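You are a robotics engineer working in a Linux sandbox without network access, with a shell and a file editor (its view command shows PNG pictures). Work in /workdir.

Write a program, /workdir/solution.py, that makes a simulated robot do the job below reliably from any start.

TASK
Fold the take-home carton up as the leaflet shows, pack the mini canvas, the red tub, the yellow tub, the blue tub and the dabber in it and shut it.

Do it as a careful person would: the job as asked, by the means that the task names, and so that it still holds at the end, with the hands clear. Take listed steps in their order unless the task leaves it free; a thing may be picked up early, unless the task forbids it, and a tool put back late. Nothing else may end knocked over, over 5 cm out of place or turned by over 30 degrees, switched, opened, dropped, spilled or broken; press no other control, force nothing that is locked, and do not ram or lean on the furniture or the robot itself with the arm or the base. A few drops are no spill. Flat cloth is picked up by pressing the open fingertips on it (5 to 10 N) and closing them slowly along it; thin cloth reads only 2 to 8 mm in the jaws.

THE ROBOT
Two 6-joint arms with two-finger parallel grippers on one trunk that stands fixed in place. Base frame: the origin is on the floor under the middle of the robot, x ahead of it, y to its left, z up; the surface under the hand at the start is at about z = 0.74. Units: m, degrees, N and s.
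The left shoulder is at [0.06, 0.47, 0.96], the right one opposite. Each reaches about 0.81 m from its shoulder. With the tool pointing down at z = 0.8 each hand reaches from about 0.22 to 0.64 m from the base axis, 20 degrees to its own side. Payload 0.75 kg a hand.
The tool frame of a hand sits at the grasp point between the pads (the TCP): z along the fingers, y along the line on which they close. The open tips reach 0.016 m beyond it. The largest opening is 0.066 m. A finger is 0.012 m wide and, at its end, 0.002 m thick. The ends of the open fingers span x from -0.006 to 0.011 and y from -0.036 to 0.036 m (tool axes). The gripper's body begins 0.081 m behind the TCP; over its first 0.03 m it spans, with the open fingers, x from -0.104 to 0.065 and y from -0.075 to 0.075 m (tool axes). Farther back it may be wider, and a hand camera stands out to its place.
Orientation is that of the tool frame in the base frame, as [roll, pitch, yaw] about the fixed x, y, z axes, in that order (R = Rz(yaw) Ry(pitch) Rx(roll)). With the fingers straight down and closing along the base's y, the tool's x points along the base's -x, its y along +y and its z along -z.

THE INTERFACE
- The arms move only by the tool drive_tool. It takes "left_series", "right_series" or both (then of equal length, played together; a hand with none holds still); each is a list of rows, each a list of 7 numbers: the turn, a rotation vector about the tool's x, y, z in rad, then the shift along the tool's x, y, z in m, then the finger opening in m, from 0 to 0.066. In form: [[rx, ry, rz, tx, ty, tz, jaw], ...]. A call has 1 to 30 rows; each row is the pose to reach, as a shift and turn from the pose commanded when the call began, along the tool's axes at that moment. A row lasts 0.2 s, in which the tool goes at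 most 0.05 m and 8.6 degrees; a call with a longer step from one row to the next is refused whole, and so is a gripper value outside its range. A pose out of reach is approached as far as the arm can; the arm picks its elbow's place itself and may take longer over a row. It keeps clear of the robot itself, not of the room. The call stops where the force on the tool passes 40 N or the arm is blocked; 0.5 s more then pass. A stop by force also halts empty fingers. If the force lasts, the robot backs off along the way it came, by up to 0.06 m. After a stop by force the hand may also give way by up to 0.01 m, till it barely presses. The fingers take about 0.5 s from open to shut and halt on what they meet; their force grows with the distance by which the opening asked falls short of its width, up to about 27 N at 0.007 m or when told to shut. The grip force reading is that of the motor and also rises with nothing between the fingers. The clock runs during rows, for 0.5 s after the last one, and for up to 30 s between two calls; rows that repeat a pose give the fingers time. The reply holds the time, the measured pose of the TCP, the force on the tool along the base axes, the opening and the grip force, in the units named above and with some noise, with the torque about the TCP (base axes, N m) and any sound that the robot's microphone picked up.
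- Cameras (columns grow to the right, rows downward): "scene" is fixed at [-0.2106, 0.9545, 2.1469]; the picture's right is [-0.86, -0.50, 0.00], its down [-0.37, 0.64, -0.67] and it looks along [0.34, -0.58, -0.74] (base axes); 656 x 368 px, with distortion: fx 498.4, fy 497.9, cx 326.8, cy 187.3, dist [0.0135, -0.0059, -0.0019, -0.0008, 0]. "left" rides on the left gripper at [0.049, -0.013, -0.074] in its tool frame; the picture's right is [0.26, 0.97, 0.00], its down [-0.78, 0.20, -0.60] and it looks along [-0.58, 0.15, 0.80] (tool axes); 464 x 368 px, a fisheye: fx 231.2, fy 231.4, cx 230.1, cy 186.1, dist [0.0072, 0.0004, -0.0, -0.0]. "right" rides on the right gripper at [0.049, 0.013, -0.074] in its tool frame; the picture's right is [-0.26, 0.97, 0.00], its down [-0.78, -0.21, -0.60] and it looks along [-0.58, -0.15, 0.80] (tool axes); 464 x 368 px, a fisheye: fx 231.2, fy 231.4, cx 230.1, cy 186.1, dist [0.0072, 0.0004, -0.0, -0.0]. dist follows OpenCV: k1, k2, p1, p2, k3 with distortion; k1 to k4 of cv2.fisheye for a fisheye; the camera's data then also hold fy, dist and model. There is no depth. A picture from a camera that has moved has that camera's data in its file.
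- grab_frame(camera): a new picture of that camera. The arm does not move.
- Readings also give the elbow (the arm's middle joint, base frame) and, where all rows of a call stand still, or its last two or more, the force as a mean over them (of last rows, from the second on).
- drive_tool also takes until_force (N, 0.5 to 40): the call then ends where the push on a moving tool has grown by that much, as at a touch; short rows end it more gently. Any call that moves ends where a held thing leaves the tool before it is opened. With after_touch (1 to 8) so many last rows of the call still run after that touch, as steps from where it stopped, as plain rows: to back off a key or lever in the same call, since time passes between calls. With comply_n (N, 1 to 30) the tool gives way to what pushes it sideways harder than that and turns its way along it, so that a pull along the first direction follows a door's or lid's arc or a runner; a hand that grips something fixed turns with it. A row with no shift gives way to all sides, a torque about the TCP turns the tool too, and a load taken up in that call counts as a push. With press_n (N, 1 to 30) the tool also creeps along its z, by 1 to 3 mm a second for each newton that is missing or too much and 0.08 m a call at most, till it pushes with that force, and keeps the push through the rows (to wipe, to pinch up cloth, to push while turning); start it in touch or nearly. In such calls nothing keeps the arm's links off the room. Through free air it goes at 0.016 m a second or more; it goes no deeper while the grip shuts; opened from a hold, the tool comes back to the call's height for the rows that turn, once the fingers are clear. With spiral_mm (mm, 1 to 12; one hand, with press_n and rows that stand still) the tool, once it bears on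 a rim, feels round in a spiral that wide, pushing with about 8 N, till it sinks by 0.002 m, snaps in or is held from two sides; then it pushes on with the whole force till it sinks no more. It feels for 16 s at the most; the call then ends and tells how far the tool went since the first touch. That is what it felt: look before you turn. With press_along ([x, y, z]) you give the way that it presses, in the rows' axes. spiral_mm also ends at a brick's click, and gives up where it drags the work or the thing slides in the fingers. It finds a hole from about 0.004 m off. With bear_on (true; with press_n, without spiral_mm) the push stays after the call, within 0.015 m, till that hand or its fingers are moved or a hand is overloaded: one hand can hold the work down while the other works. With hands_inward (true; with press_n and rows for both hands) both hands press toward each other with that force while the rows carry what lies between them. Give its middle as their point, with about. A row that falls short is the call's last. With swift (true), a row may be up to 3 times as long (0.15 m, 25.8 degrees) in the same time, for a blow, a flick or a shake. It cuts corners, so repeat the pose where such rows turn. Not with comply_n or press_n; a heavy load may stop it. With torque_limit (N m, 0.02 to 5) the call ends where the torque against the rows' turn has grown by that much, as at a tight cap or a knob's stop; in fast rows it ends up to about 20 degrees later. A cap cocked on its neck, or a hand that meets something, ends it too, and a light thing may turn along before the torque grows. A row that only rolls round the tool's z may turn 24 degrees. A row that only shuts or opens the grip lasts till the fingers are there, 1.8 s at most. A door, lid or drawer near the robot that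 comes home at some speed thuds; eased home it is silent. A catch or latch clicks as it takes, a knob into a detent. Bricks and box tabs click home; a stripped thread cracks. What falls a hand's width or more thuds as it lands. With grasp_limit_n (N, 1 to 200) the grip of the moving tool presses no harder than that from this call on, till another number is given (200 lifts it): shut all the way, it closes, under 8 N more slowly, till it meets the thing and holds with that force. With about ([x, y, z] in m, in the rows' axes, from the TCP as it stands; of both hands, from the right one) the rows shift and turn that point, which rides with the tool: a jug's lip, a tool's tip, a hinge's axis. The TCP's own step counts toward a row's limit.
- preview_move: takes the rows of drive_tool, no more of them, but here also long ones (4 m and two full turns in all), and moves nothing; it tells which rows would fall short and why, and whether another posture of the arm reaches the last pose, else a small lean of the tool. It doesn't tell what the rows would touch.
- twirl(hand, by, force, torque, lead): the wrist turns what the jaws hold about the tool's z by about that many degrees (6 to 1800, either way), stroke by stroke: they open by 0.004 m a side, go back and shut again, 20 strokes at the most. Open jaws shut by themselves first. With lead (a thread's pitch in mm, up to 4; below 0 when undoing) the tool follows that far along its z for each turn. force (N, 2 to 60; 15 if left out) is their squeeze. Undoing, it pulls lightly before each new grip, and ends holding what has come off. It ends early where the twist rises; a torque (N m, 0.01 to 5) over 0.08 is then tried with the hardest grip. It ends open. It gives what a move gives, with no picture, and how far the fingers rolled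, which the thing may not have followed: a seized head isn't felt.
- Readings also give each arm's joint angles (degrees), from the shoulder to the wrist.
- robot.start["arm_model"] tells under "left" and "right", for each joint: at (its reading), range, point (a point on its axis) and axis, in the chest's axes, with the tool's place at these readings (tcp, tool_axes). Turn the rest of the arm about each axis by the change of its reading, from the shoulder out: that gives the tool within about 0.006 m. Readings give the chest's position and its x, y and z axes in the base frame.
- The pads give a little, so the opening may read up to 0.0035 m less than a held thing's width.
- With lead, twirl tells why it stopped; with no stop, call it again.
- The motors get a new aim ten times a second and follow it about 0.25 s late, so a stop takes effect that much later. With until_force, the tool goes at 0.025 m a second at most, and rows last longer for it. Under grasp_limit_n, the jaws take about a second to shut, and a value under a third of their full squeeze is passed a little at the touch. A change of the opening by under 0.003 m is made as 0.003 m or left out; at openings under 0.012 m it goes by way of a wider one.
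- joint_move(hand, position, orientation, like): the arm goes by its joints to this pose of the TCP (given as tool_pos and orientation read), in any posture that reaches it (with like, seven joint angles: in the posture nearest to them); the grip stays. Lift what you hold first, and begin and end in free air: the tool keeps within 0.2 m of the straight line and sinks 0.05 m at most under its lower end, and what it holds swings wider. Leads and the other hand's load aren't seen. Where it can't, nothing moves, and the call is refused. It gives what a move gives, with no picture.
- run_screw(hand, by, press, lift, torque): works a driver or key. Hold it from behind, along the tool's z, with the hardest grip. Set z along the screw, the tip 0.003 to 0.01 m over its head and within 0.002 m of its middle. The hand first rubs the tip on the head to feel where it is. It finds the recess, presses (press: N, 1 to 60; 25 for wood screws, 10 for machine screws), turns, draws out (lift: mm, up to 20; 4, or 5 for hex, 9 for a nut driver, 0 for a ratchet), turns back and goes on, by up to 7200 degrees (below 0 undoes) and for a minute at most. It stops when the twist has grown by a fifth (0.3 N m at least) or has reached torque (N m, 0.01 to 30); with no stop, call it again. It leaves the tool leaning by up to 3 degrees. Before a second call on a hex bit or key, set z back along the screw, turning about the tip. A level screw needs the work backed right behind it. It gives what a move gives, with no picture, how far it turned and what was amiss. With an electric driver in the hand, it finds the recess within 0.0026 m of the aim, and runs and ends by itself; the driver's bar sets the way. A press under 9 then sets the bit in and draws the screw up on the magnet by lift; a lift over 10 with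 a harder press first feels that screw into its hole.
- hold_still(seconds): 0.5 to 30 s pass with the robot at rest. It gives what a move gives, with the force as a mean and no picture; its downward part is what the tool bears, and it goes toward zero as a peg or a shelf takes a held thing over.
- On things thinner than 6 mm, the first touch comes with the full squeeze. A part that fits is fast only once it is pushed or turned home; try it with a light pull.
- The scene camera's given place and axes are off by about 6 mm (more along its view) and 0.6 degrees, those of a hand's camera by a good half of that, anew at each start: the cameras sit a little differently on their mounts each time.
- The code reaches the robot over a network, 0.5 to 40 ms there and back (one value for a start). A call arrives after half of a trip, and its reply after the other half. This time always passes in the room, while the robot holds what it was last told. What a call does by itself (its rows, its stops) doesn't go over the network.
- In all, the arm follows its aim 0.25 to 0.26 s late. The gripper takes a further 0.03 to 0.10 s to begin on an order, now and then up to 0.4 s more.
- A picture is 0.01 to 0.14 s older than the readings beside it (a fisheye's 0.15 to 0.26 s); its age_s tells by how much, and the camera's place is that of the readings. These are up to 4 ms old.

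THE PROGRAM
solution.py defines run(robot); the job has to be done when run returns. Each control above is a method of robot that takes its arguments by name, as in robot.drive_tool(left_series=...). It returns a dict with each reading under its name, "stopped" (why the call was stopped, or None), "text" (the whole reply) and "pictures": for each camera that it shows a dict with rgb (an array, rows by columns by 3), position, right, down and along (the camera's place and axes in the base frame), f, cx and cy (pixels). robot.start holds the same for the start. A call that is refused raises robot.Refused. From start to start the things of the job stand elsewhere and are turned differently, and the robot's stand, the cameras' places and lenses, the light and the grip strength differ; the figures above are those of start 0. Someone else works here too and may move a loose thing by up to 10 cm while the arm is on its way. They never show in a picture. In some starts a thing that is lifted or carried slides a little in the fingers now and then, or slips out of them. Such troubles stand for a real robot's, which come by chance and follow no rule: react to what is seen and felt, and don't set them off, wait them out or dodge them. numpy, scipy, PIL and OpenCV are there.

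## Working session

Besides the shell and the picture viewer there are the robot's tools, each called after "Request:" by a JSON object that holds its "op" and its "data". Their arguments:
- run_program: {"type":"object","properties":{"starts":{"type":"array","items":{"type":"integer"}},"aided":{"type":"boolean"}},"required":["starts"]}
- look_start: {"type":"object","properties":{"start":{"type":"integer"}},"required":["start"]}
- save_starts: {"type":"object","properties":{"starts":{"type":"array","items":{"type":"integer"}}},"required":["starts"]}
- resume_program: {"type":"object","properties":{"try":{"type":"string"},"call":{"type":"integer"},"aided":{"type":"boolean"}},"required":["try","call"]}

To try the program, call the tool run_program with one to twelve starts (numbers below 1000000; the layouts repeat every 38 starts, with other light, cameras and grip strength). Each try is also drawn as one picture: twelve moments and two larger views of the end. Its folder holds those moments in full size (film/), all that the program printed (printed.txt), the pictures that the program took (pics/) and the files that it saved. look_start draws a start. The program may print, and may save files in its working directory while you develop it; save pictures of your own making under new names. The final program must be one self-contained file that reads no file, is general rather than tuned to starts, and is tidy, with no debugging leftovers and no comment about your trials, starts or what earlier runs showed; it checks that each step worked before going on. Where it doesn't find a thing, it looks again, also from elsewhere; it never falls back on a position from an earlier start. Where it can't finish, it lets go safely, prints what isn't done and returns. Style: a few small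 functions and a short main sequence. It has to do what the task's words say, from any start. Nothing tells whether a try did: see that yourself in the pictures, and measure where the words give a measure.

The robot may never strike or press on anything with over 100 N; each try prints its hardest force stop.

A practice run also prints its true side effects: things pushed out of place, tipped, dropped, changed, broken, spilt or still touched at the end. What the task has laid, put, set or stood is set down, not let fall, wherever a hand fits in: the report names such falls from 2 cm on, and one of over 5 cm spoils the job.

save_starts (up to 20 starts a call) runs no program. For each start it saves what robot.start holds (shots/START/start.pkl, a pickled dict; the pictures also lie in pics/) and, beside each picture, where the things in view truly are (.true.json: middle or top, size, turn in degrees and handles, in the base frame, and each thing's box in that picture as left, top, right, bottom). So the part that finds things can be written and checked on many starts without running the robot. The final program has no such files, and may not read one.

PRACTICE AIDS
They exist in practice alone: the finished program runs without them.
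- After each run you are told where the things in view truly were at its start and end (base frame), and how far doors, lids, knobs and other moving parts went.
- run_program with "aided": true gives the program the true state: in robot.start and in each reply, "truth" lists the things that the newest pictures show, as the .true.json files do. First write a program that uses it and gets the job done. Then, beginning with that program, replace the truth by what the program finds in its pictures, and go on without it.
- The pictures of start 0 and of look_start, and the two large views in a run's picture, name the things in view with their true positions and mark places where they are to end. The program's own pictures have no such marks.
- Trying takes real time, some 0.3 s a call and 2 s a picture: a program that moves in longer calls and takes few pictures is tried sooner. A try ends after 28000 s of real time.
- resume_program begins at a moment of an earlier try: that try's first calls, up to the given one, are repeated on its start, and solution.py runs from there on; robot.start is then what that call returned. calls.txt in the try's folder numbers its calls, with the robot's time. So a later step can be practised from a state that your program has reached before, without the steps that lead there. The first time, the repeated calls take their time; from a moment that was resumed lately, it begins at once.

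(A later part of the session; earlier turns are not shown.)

```bash
cd /workdir; cat dev/act9.py
```

```text
BULK = np.array([(0, y, -92, 23) for y in (-56, -28, 0, 28, 56)] + [(-76, 0, -120, 33), (-35, 0, -120, 33), (42, -10, -88, 24), (42, 10, -88, 24), (0, 0, -160, 36), (0, 0, -200, 40)]) / 1000
CREASE_MOMENT = 170.
PARK = {h: pose(aim(-Z, Y), [0.33, 0.33 * k, 0.93]) for h, k in (('left', 1), ('right', -1))}
STILL = np.zeros(3)
SPAN = dict(side=48.5, front=48.2, top=6.8, inner=44.6, back=48., lid=183.2, wing=40.6, flap=38.7)

def other(h): return HANDS[h == 'left']
def raised(T, mm): return pose(T[:3, :3], T[:3, 3] + Z * mm / 1000)
def rest_after(angle): return 0.6 * (angle - 14)
def moment(angle, rest=0.): return CREASE_MOMENT * np.clip((angle - rest) / (14 + max(rest, 0) / 1.5), 0, 1)
def way(angle): return np.exp(1j * np.radians(angle))

def reach_of(rig, name):
    """The length in mm and the slope of the line from a crease to the free edge that it carries."""
    angles = rig.belief.angles(); chain = ['front', 'top', 'inner']
    chain = chain[chain.index(name):] if name in chain else [name]
    end = sum(SPAN[n.rstrip('LR')] * np.exp(1j * np.radians(a)) for n, a in zip(chain, np.cumsum([angles[n] for n in chain])))
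    return abs(end), np.angle(end, deg=True)

def comfort(h, poses):
    """How many degrees the arm has left to its nearest limit on its way through these poses."""
    q = np.unwrap([solve(h, T)[0] for T in poses], period=360, axis=0).T
    return np.min([70 - q[1], (q[2] - 25) / 2, q[4] - 12, 126 - q[4], (175 - abs(q[3])) / 2, (175 - abs(q[5])) / 2])

def balls(h, T):
    """Spheres (centre, radius) that cover a gripper and its forearm."""
    elbow, wrist = chain(h, solve(h, T)[0])[1][2:4]
    return np.vstack([apply(T, BULK[:, :3]), np.linspace(elbow, wrist, 6)[:-1]]), np.r_[BULK[:, 3], [0.04] * 5]

def room(h, T, panels=(), beside=()):
    """The least distance in mm from an arm to the table, the robot's stand, the carton and the other arm."""
    c, r = balls(h, T); gaps = [c[:, 2] - TABLE_Z, np.hypot(np.clip(c[:, 0] - 0.175, 0, 1), np.clip(c[:, 2] - 0.825, 0, 1))]
    for F, (m, k) in zip(panels, itertools.cycle(HULLS)):
        p = apply(inv(F), c); gaps.append(np.hypot(np.clip((p[:, :2] @ m.T - k).max(1), 0, None), p[:, 2]))
    gaps += [(np.linalg.norm(c[:, None] - c2, axis=2) - r2).min(1) - 0.015 for c2, r2 in beside]
    return 1000 * (np.min(gaps, 0) - r).min()

class Stance:
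    """A hand astride a crease. Places are in mm: x outward from the crease, y along it, z up from the parent panel."""
    yaw = 0.
    def __init__(s, rig, hand, name, along, lean, tilt, side):
        s.rig, s.hand, s.name, s.along, s.lean, s.tilt, s.side = rig, hand, name, along, lean, tilt, side
    def locate(s, panels=None):
        parent, point, axis, _ = PANELS[s.name]; out = np.cross(Z, axis)
        F = (s.rig.belief.frames() if panels is None else panels)[NAMES.index(parent)]
        s.frame = F @ pose(np.column_stack([out, np.cross(Z, out), Z]), point + abs(axis) * s.along / 1000 + Z * CARD / 2)
        return s
    def axes(s, tilt=0.): return rot(Z, -np.clip(s.lean, -s.yaw, s.yaw)) @ rot(Y, -s.tilt - tilt) @ rot(X, s.lean) @ aim(-Z, s.side * X)
    def row(s, finger, x, z, gap, tilt=0., push=STILL, y=0., jaw=None):
        """Puts the inner (-1) or outer (1) fingertip at a place; tilt leans the wrist inward."""
        R = s.axes(tilt); corner = TIP + [-0.0049 * np.clip(R[2, 0] * 12, -1, 1), finger * s.side * gap / 2000, 0]
        return s.frame @ pose(R, np.array([x, y, z]) / 1000 - R @ corner), max(0, gap if jaw is None else jaw) / 1000, s.frame[:3, :3] @ push
    def bulge(s, finger, toward, depth, tilt=0.):
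        """How far the finger's last stretch stands out from its tip in a direction."""
        R = s.axes(tilt); foot = 3.7 - 4.9 * np.clip(R[2, 0] * 12, -1, 1)
        hull = [(x - foot, finger * s.side * y, -d) for d in (0, depth) for x in (-1.2 - .346 * d, 8.6 + .209 * d) for y in (.092 * d, 2.2 + .406 * d)]
        return (hull @ R.T @ toward).max()
    def look(s, tag=''):
        s.rig.see(s.hand, tag); s.locate(); return reach_of(s.rig, s.name)[1]
    def approach(s, row, height=40):
        s.rig.travel({s.hand: raised(row[0], height)}, {s.hand: row[1]})
    def enter(s, row):
        s.rig.drive({s.hand: [row]}); s.rig.settle({s.hand: row[0]}, 0.002, 1)

def some(rows, n=6): return [rows[k][0] for k in np.unique(np.linspace(0, len(rows) - 1, n).round().astype(int))]

def choose(rig, name, path, hand, alongs, tilts=(0,), leans=(-30, -18, -8, 8, 18, 30), beside=(), cost=0.12, later=None):
    """The stance in which this path leaves the arm the most play; earlier tilts and places are preferred."""
    panels = rig.belief.frames(); best = -np.inf, None; beside = [balls(other(hand), T) for T in beside]
    hurdles = [rig.belief.carton() @ F for F in fold({**rig.belief.angles(), **(later or {})}).values()]
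    for along, tilt, lean, side in itertools.product(alongs, tilts, leans, (1, -1)):
        stance = Stance(rig, hand, name, along, lean, tilt, side).locate(panels); poses = some(path(stance))
        price = cost * abs(lean) + min(2, 20 * cost) * tilts.index(tilt) + abs(along - alongs[0]) / 20 + abs(solve(hand, poses[0])[0] - rig.arm[hand].q).max() / 100
        score = min(15, comfort(hand, poses)) - price
        if score > best[0]: score = min(score, *(room(hand, T, hurdles, beside) / 2 - price for T in poses))
        if score > best[0]: best = score, stance
    best[1].score = best[0]
    st = best[1]; print(f' stance {name} {st.hand} along {st.along} lean {st.lean} tilt {st.tilt} side {st.side} score {best[0]:.1f} comfort {comfort(hand, some(path(st))):.0f} room {min(room(hand, T, hurdles, beside) for T in some(path(st))):.0f}', *([[round(room(hand, T, *k)) for T in some(path(st))] for k in ((), (hurdles,), ((), beside))] + [solve(hand, T)[0].round().astype(int).tolist() for T in some(path(st), 2)] if best[0] < 0 else [])) #dev
    return best[1]

def rim(length, angle):
    """The outer corner of a flap's free edge."""
    return np.array([length * cosd(angle) + 1.4 * sind(angle), length * sind(angle) - 1.4 - 1.4 * cosd(angle)])

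def pair(rig, name, path, hand, alongs, hold, hold_tilts=(0, 15, -15, 30, -30, 42, -42), later=None, **ranges):
    """Stances for the working hand and for the one that holds the carton down; hold is a crease, places along it and a distance inside it."""
    inside = hold[2] if callable(hold[2]) else lambda st: hold[2]
    spot = lambda st: [st.row(1, -inside(st), 0, 0)]
    holding = lambda beside: choose(rig, hold[0], spot, other(hand), hold[1], hold_tilts, (-42, -30, -15, 0, 15, 30, 42), beside, 0.03, later)
    holder = holding(())
    for _ in range(2):
        worker = choose(rig, name, path, hand, alongs, beside=some(spot(holder)), **ranges); holder = holding(some(path(worker)))
        if worker.score > 5: break
    if OPT.get('score'): raise Scored(worker.score, holder.score) #dev
    return worker, Holder(holder, inside(holder))
class Scored(Exception): pass #dev

def bear(rig, rows, reading):
    """Presses the way that these rows push till each arm's force reading is about that."""
    force = {h: max(2, np.linalg.norm(rig.arm[h].push)) for h in rows}
    for _ in range(4):
        more = {h: np.clip(0.6 * (reading - np.linalg.norm(rig.arm[h].force)), -3, min(7, 22 - force[h])) for h in rows}
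        if max(map(abs, more.values())) < 1.5: break
        force = {h: force[h] + more[h] for h in rows}
        rig.drive({h: [(*row[:2], force[h] * unit(row[2]))] for h, row in rows.items()})
    print('  bears', *[f'{force[h]:.1f} reads {rig.arm[h].force.round(0)}' for h in rows]) #dev
    return force

class Holder:
    """One hand's fingertips, pressing the carton down on the table."""
    def __init__(s, stance, inside):
        s.stance, s.rig, s.hand, s.inside = stance, stance.rig, stance.hand, inside
        s.stance.approach(s.row(), 70); s.stance.look('hold')
        s.rig.drive({s.hand: [s.row(35), s.row(8), s.row(0, 4)]}, grasp_limit_n=200)
        s.force = bear(s.rig, {s.hand: s.row(0, 1)}, 27)[s.hand]
    def row(s, height=0., force=0., push=STILL): return s.stance.row(1, -s.inside, height, 0)[:2] + (-force * Z - 0.55 * push * [1, 1, 0],)
    def lift(s): s.rig.drive({s.hand: [s.row(0, 2), s.row(10), s.row(70)]})
    def work(s, rows, every=99, tag='', **options):
        """Drives the other hand under load, a few rows at a time, and braces the carton against it."""
        hand = other(s.hand); arm = s.rig.arm[hand]
        every = min(every, OPT.get('every', 99)) #dev
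        for k in range(0, len(rows), every):
            if k and np.linalg.norm(arm.force) < 22: arm.catch_up(0.7, 3)
            s.rig.drive({hand: rows[k:k + every], s.hand: [s.row(0, s.force, r[2]) for r in rows[k:k + every]]}, **options)
            if OPT.get('log'): s.rig.snap(hand); s.rig.state(tag, hand, s.hand) #dev
        arm.trim[:] = 0

def steps(start, end, size): return np.linspace(start, end, int(abs(end - start) / size) + 2)

def moved(move, row, push=STILL): return move @ row[0], row[1], move[:3, :3] @ row[2] + push

def slide(rig, target):
    """Puts a fingertip into each of the flat blank's two notches and takes it over the table between them."""
    def row(st, across, height, squeeze=0., press=0.):
        return st.row(0, np.interp(across, [104, 121], [55, 63]), height, 0, y=-st.end * (across - 121), push=np.array([0, st.end * squeeze, -press]))
    move = target @ inv(rig.belief.carton()); st, beside = {}, ()
    for hand, end in (('left', 1), ('right', -1)):
        path = lambda s: [moved(m, s.row(0, 60, 0, 0)) for m in (np.eye(4), move)]
        st[hand] = choose(rig, 'back', path, hand, [121 * end], (0, -12 * end, -24 * end, -34 * end), (-30, -15, 0, 15, 30), beside, 0.08)
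        st[hand].end, beside = end, some(path(st[hand]))
    if OPT.get('score'): raise Scored(*[s.score for s in st.values()]) #dev
    rig.travel({h: row(s, 121, 50)[0] for h, s in st.items()}, dict.fromkeys(HANDS, 0))
    for s in st.values(): s.look('slide')
    move = target @ inv(rig.belief.carton())
    rig.drive({h: [row(s, 121, 10)] for h, s in st.items()}, grasp_limit_n=200); rig.settle({h: row(s, 121, 10)[0] for h, s in st.items()}, 0.003, 1)
    rig.drive({h: [row(s, 121, -2.8, 0, 1), row(s, 112, -2.8, 1, 2), row(s, 104, -2.8, 2, 2)] for h, s in st.items()})
    drag = {h: unit((move @ rig.wanted(h) - rig.wanted(h))[:3, 3]) for h in st}
    rig.drive({h: [moved(move, row(s, 104, -2.8, 2, 2), drag[h])] for h, s in st.items()}, step=0.012, turn=2.5)
    if SIM: rig.snap('left'); rig.state('moved', 'left'); rig.state('moved', 'right') #dev
    rig.drive({h: [moved(move, row(s, *at)) for at in ((108, -1), (116, 4), (116, 50))] for h, s in st.items()})
    st['left'].look('slid')
    rig.state(f'slid to {target[:2, 3]}', 'left') #dev

def grip_row(st, radius, angle, gap=0., clear=0.):
    p = (radius + clear) * way(angle); return st.row(0, p.real, p.imag - 1.4, gap, angle - 90)

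def carry(rig, target):
    """Takes the carton by a standing wall and draws it over the table."""
    def path(st):
        angle = rig.belief.angles()[st.name]; move = target @ inv(rig.belief.carton()); held = grip_row(st, 26, angle)
        lifted = lambda m: moved(pose(np.eye(3), 0.003 * Z) @ m, held)
        return [grip_row(st, 26, angle, 30)], [held] * 2, [lifted(np.eye(4)), lifted(move), moved(move, held)], [moved(move, grip_row(st, 26, angle, 30, c)) for c in (0, 50)]
    walls = [n for n in ('sideL', 'sideR') if rig.belief.angles()[n] > 55]
    st = max((choose(rig, n, lambda s: sum(path(s), []), h, [along], cost=0.05) for n in walls for h, along in (('right', 20), ('left', 45))), key=lambda s: s.score)
    if OPT.get('score'): raise Scored(st.score) #dev
    st.approach(path(st)[0][0]); st.look('carry'); first, grip, over, off = path(st); st.enter(first[0])
    rig.drive({st.hand: grip}, grasp_limit_n=16); rig.drive({st.hand: over}, step=0.015, turn=3); rig.drive({st.hand: off}); st.look('carried')
    rig.state(f'carried to {target[:2, 3]}', st.hand) #dev

def swung(rig, name, row, angle, share=1., held=None):
    """A row carried round a crease that lies on the table; the hand turns about its fingertip by a share of the angle."""
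    C = rig.belief.carton(); point, axis = apply(C, PANELS[name][1]), C[:3, :3] @ PANELS[name][2]; held = apply(row[0], TIP) if held is None else held
    turn, part = rot(axis, angle), rot(axis, angle * share)
    return pose(part @ row[0][:3, :3], point + turn @ (held - point) + part @ (row[0][:3, 3] - held)), row[1], turn @ row[2]

def scoop_row(st, length, start, angle, inward=0., down=0., back=0., lift=0.):
    """The outer finger's pad against a flap's cut edge, the tip a little below it."""
    overlap = max(min(13, rim(length, max(0, start))[1] + 2.8), np.interp(angle, [42, 72], [0, 13])); x, z = rim(length, max(0, angle))
    return st.row(1, x + back + overlap * np.tan(np.radians(max(-12, angle - 90))), z - overlap + lift, 62, push=np.array([-inward, 0, -down]))

def tip_up(rig, name, edge, hand, alongs, hold, top=36, share=.5, force=5.):
    """Holds a flap flat and lifts the blank's opposite edge by friction, which starts that flap's crease."""
    length, start = reach_of(rig, edge); arm = rig.arm[hand]
    def arc(st, angles, push):
        row = scoop_row(st, length, start, start, push)
        return [swung(rig, name, row, -a, share, apply(row[0], TIP + [0, st.side * 0.031, 0])) for a in angles]
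    st, holder = pair(rig, edge, lambda s: arc(s, (0, top / 2, top), 0), hand, alongs, hold, tilts=(-7,), leans=(-16, -8, 0, 8, 16), cost=0.8)
    at = lambda *a, **k: scoop_row(st, length, start, start, *a, **k)
    st.approach(at(back=5, lift=5)); start = st.look('tip')
    st.enter(at(back=6, lift=5)); start = st.look('low'); st.enter(at(back=5, lift=4))
    holder.work([at(0, 1, 4), at(0, 2, -1), at(force + 1, 2), at(force + 1, 2)]); push = force + 1
    msg = f'TIP {name} lean {st.lean} F{force} sh{share} g{arm.grip}' #dev
    for angles in np.array_split(np.r_[0, .5, 1, 2, np.arange(4, top + 1, 4)], 3):
        push += np.clip(0.8 * (force - arm.grip), -2, 2.5); holder.work(arc(st, angles, push))
        rig.snap(hand); msg += f" [{angles[-1]:.0f}: {rig.truth[name]['now']} g{arm.grip}]" #dev
        if arm.grip < 1: break
    else: holder.work(arc(st, np.linspace(top - 6, 8, 4), .7 * push))
    holder.work([(raised(rig.wanted(hand), 3 if k else 0) + pose(np.zeros((3, 3)), st.frame[:3, 0] * 0.012) - np.diag([0, 0, 0, 1]), arm.jaw, STILL) for k in (0, 1)])
    holder.lift(); rig.drive({hand: [at(back=8, lift=45)]}); st.look('tipped')
    print(msg, '->', rig.truth[name]['now'], rig.truth['carton']['centre'], rig.truth['carton']['yaw']) #dev

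def rock(rig, name, handle, hand, alongs, hold, top=38, share=1.):
    """Holds a panel flat and tips the rest of the carton up by a standing flap, which starts that panel's crease."""
    def path(st):
        angle = rig.belief.angles()[handle]; held = grip_row(st, 24, angle)
        arc = lambda *angles: [swung(rig, name, held, -a, share) for a in angles]
        return [grip_row(st, 24, angle, 30)], [held] * 2, arc(*np.linspace(5, top, 6), top * .7, top * .35), arc(4, 0) + [grip_row(st, 24, angle, 30), grip_row(st, 24, angle, 30, 50)]
    st, holder = pair(rig, handle, lambda s: sum(path(s), []), hand, alongs, hold, leans=(-30, -18, -8, 8, 18, 30), hold_tilts=(0, -15, 15))
    st.approach(path(st)[0][0]); st.look('rock'); first, grip, up, down = path(st); st.enter(first[0])
    holder.work(grip, grasp_limit_n=12, tag='grip'); holder.work(up, 99, 'rock'); holder.lift()
    rig.drive({st.hand: down}); st.look('rocked')
    rig.state('rocked', st.hand) #dev

def scoop(rig, name, hand, alongs, hold):
    """Gets under a started flap's edge and stands it up."""
    length, start = reach_of(rig, name); arm = rig.arm[hand]
    st, holder = pair(rig, name, lambda s: [scoop_row(s, length, 0, a) for a in (0, 45, 100)], hand, alongs, hold, tilts=(-7,), leans=(-25, -16, -8, 0, 8, 16, 25), cost=0.3)
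    at = lambda *a, **k: scoop_row(st, length, start, *a, **k)
    st.approach(at(start, back=5, lift=5)); start = st.look('scoop')
    for attempt in range(3):
        if start > 38: break
        push = np.interp(start, [2, 20], [8.5, 5]); down = 1.5 * (start < 12)
        st.enter(at(start, back=6, lift=4))
        holder.work([at(start, 0, down, 4), at(start, 0, down, -1), at(start, push, down), at(start, push, down)])
        g0 = arm.grip #dev
        holder.work([at(start + a, push) for a in (2, 5, 9, 13, 17, 22)]); g1 = arm.grip
        if arm.grip > 0.8:
            holder.work([at(a, np.interp(a, [22, 45, 70], [push, .7 * push, 3.5])) for a in steps(start + 28, 100, 7)], 6)
            holder.work([st.row(1, 12, length, 62), st.row(1, 25, length + 14, 62), st.row(1, length + 8, length + 10, 62)])
        else: holder.work([at(start + 30, 0, 0, 4), at(start + 20, 0, 0, 14, 3)])
        before, start = start, st.look('scooped')
        t = rig.truth['carton']; print(f'SCOOP {st.name} lean {st.lean} F{push:.0f} g{g0} {g1} {before:.1f} -> {start:.1f}', t['centre'][:2], t['yaw']) #dev
    holder.lift()

def lay_path(st, length, start, top):
    """The back of the shut fingers bears on a flap's edge and presses it right over."""
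    def at(angle, load=1., back=0., lift=0.):
        tilt = np.clip((angle - 80) / 2, max(st.tilt, -12), 18); face = max(angle, 112 + tilt); overlap = np.interp(angle, [90, 130], [17, 9])
        p = (length - 1.4j) * way(angle) - overlap * way(face) + 2.2 * sind(face)
        force = load * moment(angle, start) / length / cosd(face - angle) * np.interp(angle, [125, 135], [1, 1.25])
        return st.row(-1, p.real + back, p.imag - 1.4 + lift, 0, tilt - st.tilt, force * np.array([-sind(face), 0, cosd(face)]))
    return [at(start, 0, 9, 22), at(start, 0, 8)], [at(a) for a in steps(start, top, 11)] + [at(top)], [at(130, .4), at(95, 0), at(85, 0, 6, 35)]

def lay(rig, name, hand, alongs, top, hold):
    """Folds a raised flap right over, so that it springs back to about upright; a side takes both hands for the last of it."""
    length, start = reach_of(rig, name); both = name.startswith('side')
    st, holder = pair(rig, name, lambda s: lay_path(s, length, 50, top)[1], hand, alongs, hold, tilts=(-10, 0))
    st.approach(lay_path(st, length, start, top)[0][0], 5); first, over, back = lay_path(st, length, st.look('lay'), top); st.enter(first[1])
    holder.work(over, 4, 'lay')
    if both:
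        st.look('over'); holder.stance.locate(); slant = np.array([-.3, 0, -1]); on = lambda z: holder.stance.row(1, -38, z, 0, push=slant)
        rig.state('over', hand) #dev
        holder.work([lay_path(st, length, start, a)[1][-1] for a in (148, 155)])
        down = {hand: st.row(-1, -36, 14, 0, 18 - st.tilt, slant)}
        bear(rig, down, 32); rig.snap(hand); rig.state('one', hand) #dev
        rig.drive({holder.hand: [holder.row(0, 2), holder.row(15), holder.row(38), on(38), on(24)]})
        down[holder.hand] = on(12)
        for reading in (27, 33):
            bear(rig, down, reading); rig.snap(hand); rig.state('two', hand) #dev
        rig.drive({holder.hand: [on(14), on(45), holder.row(45), holder.row(8), holder.row(0, holder.force)], hand: [(*down[hand][:2], 7 * down[hand][2])] * 5})
    holder.work(back); st.look('laid')
    rig.state('laid', st.hand) #dev
    holder.lift()

def ear_path(st, end, wall, start, height=21):
    """The inner finger walks an ear round its crease, then the jaws press it flat on the side wall."""
    up, out, on = np.array([cosd(wall), 0, sind(wall)]), np.array([sind(wall), 0, -cosd(wall)]), end * Y
    def at(angle, load=1., gap=None, lift=0.):
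        radius = np.interp(angle, [0, 70, 130], [47, 39, 37]); face = cosd(angle) * out + sind(angle) * on
        p = (height + lift) * up + radius * (cosd(angle) * on - sind(angle) * out) + face * (1.4 + st.bulge(-1, -face, 44 - height))
        force = -load * 0.3 * moment(angle, start) / radius * (face if angle < 95 else on * 1.3)
        return st.row(-1, p[0], p[2] - 1.4, gap or np.clip(4 - p @ out + np.interp(angle, [70, 110], [15, 0]), 12, 66), push=force, y=p[1])
    p = height * up - 5 * out; shut = st.row(-1, p[0] - 10, p[2] - 1.4, 16.5, y=-31 * end)
    around = [at(a) for a in np.linspace(start, 135, int((135 - start) / 13) + 2)]
    return [at(start - 14, 0)] + around, [shut, shut], [at(135, .7), at(110, .3), at(80, 0), at(75, 0, lift=40)]

def fold_ear(rig, name, hand):
    side = 'side' + name[-1]; along = 93.3 * (1 if name[0] == 'b' else -1); end = np.sign(along) * (1 if name[-1] == 'R' else -1)
    path = lambda s: ear_path(s, end, rig.belief.angles()[side], rig.belief.angles()[name])
    prop = lambda s: 1.4 + s.bulge(1, X, 46 / cosd(s.lean)) - 47 * cosd(84)
    st, holder = pair(rig, side, lambda s: sum(path(s)[:2], []), hand, [along], (side, [-k * along for k in (.6, .4, .8)], prop), (0, -15, 12), tilts=(-15, -8, 0), leans=(-42, -30, -18, -8, 8, 18, 30, 42))
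    st.approach(path(st)[0][0]); st.look('ear'); around, pinch, back = path(st); st.enter(around[0])
    holder.work(around[1:], 6, name); holder.work(pinch, tag='pinch', grasp_limit_n=14)
    holder.work(back, tag='back'); st.look('eared')
    rig.state('eared', st.hand) #dev
    holder.lift()

def lip_point(name, wall, lip, short, off=0.):
    """A place short of the inner wall's or the lid's end, as outward + i upward from the wall's foot."""
    top, length = (SPAN['top'], SPAN['inner']) if name == 'front' else (0, SPAN['lid'])
    return SPAN[name] * way(wall) + top * way(wall + lip / 2) + (length - short - 1j * off) * way(wall + lip)

def front_angles(rig):
    angles = rig.belief.angles(); return angles['front'], angles['top'] + angles['inner']


def lip_row(st, wall, lip, overlap, tilt, gap, inward, down, back=0.):
    """The inner fingertip on the outside of the inner wall; the outer one by gap behind the front wall, or beside it."""
    face = 112 + tilt; edge = lip_point(st.name, wall, lip, 0, 1.4)
    p = edge - min(overlap, (edge.imag - 2) / sind(face)) * way(max(wall + lip, face)) + back
    gap = 0 if gap < 0 else np.clip(gap + (1.4 + (p * way(-wall)).imag) / sind(wall - tilt), 0, 64)
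    return st.row(-1, p.real, p.imag - 1.4, gap, tilt, np.array([-inward, 0, -down]))

#        wall, lip, overlap, tilt, gap, inward, down
ROLL = [(30, 12, 16, -38, -1, 0, 0), (44, 26, 16, -38, -1, 1, 0), (54, 42, 16, -42, -1, 1.5, 0), (60, 60, 16, -48, -1, 2, 1), (62, 72, 15, -50, 8, 2, 1),
        (72, 64, 14, -52, 0, 3, 1), (82, 56, 13, -54, 0, 3, 1), (89, 52, 13, -54, 0, 3, 1), (90, 65, 16, -46, 0, 2, 3), (89, 80, 19, -38, 0, 0, 4), (88, 92, 24, -30, 0, 0, 5),
        (89, 108, 25, -18, 0, 0, 7), (90, 125, 17, -6, 0, 1, 6)]
def roll_path(st, wall, lip):
    """The inner finger turns the lip over, the outer one stands the wall up, and the inner one rolls the lip down inside and hooks its edge."""
    if lip < 60:
        rows = [lip_row(st, *r) for r in [(wall, lip, 16, -38, -1, 0, 0, back) for back in (10, 0)] + [r for r in ROLL if r[0] + r[1] > min(wall + lip + 10, 125)]]
    else:
        behind = [(27 - 5j) * way(wall) + 40 * way(45), (27 - 5j) * way(wall)] + [(27 - 1.4j) * way(w) for w in (68, 80, 90)]
        rows = [st.row(1, p.real, p.imag, 66, -45, -push * X) for p, push in zip(behind, (0, 0, 3, 5, 6.5))] + [lip_row(st, 90, lip + more, 34, -48, 0, 6, down) for more, down in ((-14, 0), (5, 7))]
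        rows += [lip_row(st, *r) for r in ROLL[-2:]]
    return rows + [st.row(-1, -29.6, z, 31, push=np.array([-1, 0, -down]), jaw=30) for z, down in ((20, 6), (10, 6), (1, 4), (0, 3))]

def roll_front(rig, hand):
    arm = rig.arm[hand]; path = lambda s: roll_path(s, *front_angles(rig))
    st, holder = pair(rig, 'front', path, hand, [0], ('front', [0, -20, 20, -40, 40], 150), leans=(-18, -8, 0, 8))
    st.approach(path(st)[0]); st.look('front')
    over = path(st); st.enter(over[0]); astride = lambda z, gap, down=0, jaw=None: st.row(0, -3.4, z, gap, push=-down * Z, jaw=jaw)
    holder.work(over[1:], 2, 'over')
    squeeze = lambda jaw: holder.work([st.row(1, 1.4, 0, max(9.6, arm.gap * 1000 - 3), push=-2 * Z, jaw=jaw)] * 2, tag=f'jaw {jaw:.1f}', grasp_limit_n=200)
    holder.work([st.row(1, 1.4, 0, jaw, push=-2 * Z) for jaw in (25, 20, 16)], tag='pinch')
    while arm.gap > 0.0091 and arm.jaw > 0.002: squeeze(arm.jaw * 1000 - 3.1)
    tight = min(8.6, arm.gap * 1000)
    for more in OPT.get('wig', (0.4, -2.8, 0.4)): squeeze(tight + more)
    holder.work([astride(0, 14, 2), astride(0, 24, 2), astride(4, 24), astride(50, 30), astride(80, 40)], tag='up'); st.look('up')
    if sum(front_angles(rig)) > 255:
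        st.enter(astride(58, 0)); holder.work([astride(49, 0, 4)], tag='touch'); bear(rig, {hand: astride(48, 0, 1)}, 30)
        rig.snap(hand); rig.state('pressed', st.hand) #dev
        holder.work([astride(50, 0), astride(85, 0)], tag='back'); st.look('rolled')
    rig.state('rolled', st.hand) #dev
    holder.lift()

def lift_lid(rig, top=62):
    """Takes the near wing and lifts the lid by it, so that it stays off the table."""
    def path(st):
        angle = rig.belief.angles()['wingL']; held = grip_row(st, 22, angle)
        arc = lambda *angles: [swung(rig, 'back', held, a, .6) for a in angles]
        return [grip_row(st, 22, angle, 30)], [held] * 2, arc(*np.linspace(5, top, 9), top * .7, top * .4), [swung(rig, 'back', grip_row(st, 22, angle, 30, c), top * .4, .6) for c in (0, 0, 50)]
    st, holder = pair(rig, 'wingL', lambda s: sum(path(s), []), 'left', [250], ('sideL', [-30, -10], 91), later=dict(back=90, lid=45), leans=(-30, -18, 18, 30))
    st.approach(path(st)[0][0]); st.look('lid'); first, grip, up, off = path(st); st.enter(first[0])
    holder.work(grip, grasp_limit_n=10, tag='grip'); holder.work(up, 99, 'lid'); holder.work(off); st.look('lifted')
    rig.state('lifted', st.hand) #dev
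    return holder

RAISE = [(30, 20, 22, -45, -1, .5, 0), (50, 40, 22, -45, -1, .5, 0), (55, 35, 90, -48, -1, .5, 0), (60, 26, 150, -50, -1, 1, 0), (62, 0, 197, -50, -1, 2, 0), (76, 0, 197, -50, -1, 3, 0), (90, 0, 197, -50, -1, 4, 0)]
SHUT = [(57, 20, 138, -68, -1, .5, 0), (72, 28, 138, -60, -1, 1, 0), (84, 34, 138, -50, -1, 1.5, .5), (90, 42, 138, -45, -1, 1.5, 1.2), (90, 52, 138, -45, -1, 1.5, 1.6), (90, 62, 136, -42, -1, 1.2, 2.2), (90, 70, 135, -40, -1, 1, 2.6), (90, 76, 135, -38, -1, .8, 2.8)]
def back_path(st, wall, lid):
    return [lip_row(st, *r) for r in [(wall, lid, 22, -45, -1, 0, 0, back) for back in (14, 0)] + [r for r in RAISE if r[0] + r[1] > min(wall + lid + 10, 85)]]

def raise_back(rig, holder):
    angles = lambda: [rig.belief.angles()[n] for n in ('back', 'lid')]
    st = choose(rig, 'back', lambda s: back_path(s, *angles()), 'left', [0], leans=(-30, -18, -8, 0, 8, 18, 30), beside=[holder.row()[0]], later=dict(back=90, lid=90))
    rig.travel({st.hand: raised(back_path(st, *angles())[0][0], 50)}, {st.hand: 0}); st.look('back'); rows = back_path(st, *angles()); st.enter(rows[0])
    holder.work(rows[1:], 3, 'raise'); holder.work([rows[-3], st.row(-1, 130, 70, 0, -50), st.row(-1, 210, 200, 0, -30)]); st.look('raised')
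    rig.state('raised', st.hand) #dev
    holder.lift()

def shut(rig):
    angles = lambda: [rig.belief.angles()[n] for n in ('back', 'lid')]
    stop = lambda s, x=1.4, z=38, push=0: s.row(1, x, z, 0, -45, push * -X)
    def path(s):
        wall, lid = angles()
        return [lip_row(s, *r) for r in [(wall, lid, 138, -68, -1, 0, 0, back) for back in (22, 0)] + [r for r in SHUT if r[0] + r[1] > wall + lid + 8]]
    front = choose(rig, 'front', lambda s: [stop(s), s.row(1, -25, 52, 0, -30)], 'right', [0], leans=(-18, -8, 0, 8, 18))
    st = choose(rig, 'back', path, 'left', [0], leans=(-30, -18, -8, 0, 8, 18, 30), later=dict(back=90, lid=90))
    front.approach(stop(front, 8)); front.look('stop'); front.enter(stop(front, 5)); front.enter(stop(front))
    rig.travel({st.hand: st.row(-1, 210, 200, 0, -30)[0]}, {st.hand: 0}); rig.drive({st.hand: [st.row(-1, 170, 110, 0, -60)]})
    st.look('back'); rows = path(st); st.enter(rows[0])
    for k in range(1, len(rows), 2):
        rig.drive({st.hand: rows[k:k + 2], front.hand: [stop(front, push=1)] * len(rows[k:k + 2])}); rig.arm[st.hand].catch_up(.4, 1)
        rig.see('right', 'shut'); rig.state('shut', 'left', 'right') #dev
    mark(rig, 'over') #dev
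    last = lip_row(st, 90, 86, 135, -38, -1, .5, 4)
    for a, b in (([stop(front, 8), stop(front, 6, 68)], rows[-1]), ([stop(front, -5, 68), stop(front, -17, 66, 2)], rows[-1]), ([stop(front, -17, 64, 2)], last), ([stop(front, 10, 70)], last)):
        rig.drive({front.hand: a, st.hand: [b] * len(a)})
        rig.see('right', 'tuck'); rig.state('tuck', 'right', 'left') #dev
    last = lip_row(st, 90, 90, 135, -38, -1, .5, 4)
    for a in ([front.row(1, 10, 100, 0, -35), front.row(1, -22, 95, 0, -30)], [front.row(1, -22, 49, 0, -30, -3 * Z)], [front.row(1, -22, 48, 0, -30, -9 * Z)]):
        rig.drive({front.hand: a, st.hand: [last] * len(a)})
        rig.snap('right'); rig.state('press', 'right', 'left') #dev
    mark(rig, 'pressed') #dev
    rig.drive({st.hand: [st.row(-1, -48, 60, 0, -38), st.row(-1, 60, 120, 0, -38)]})
    rig.snap('left'); rig.state('left off', 'left') #dev
    rig.drive({front.hand: [front.row(1, -22, 58, 0, -30), front.row(1, 30, 110, 0, -30)]})
    rig.snap('right'); rig.state('right off', 'right') #dev
```

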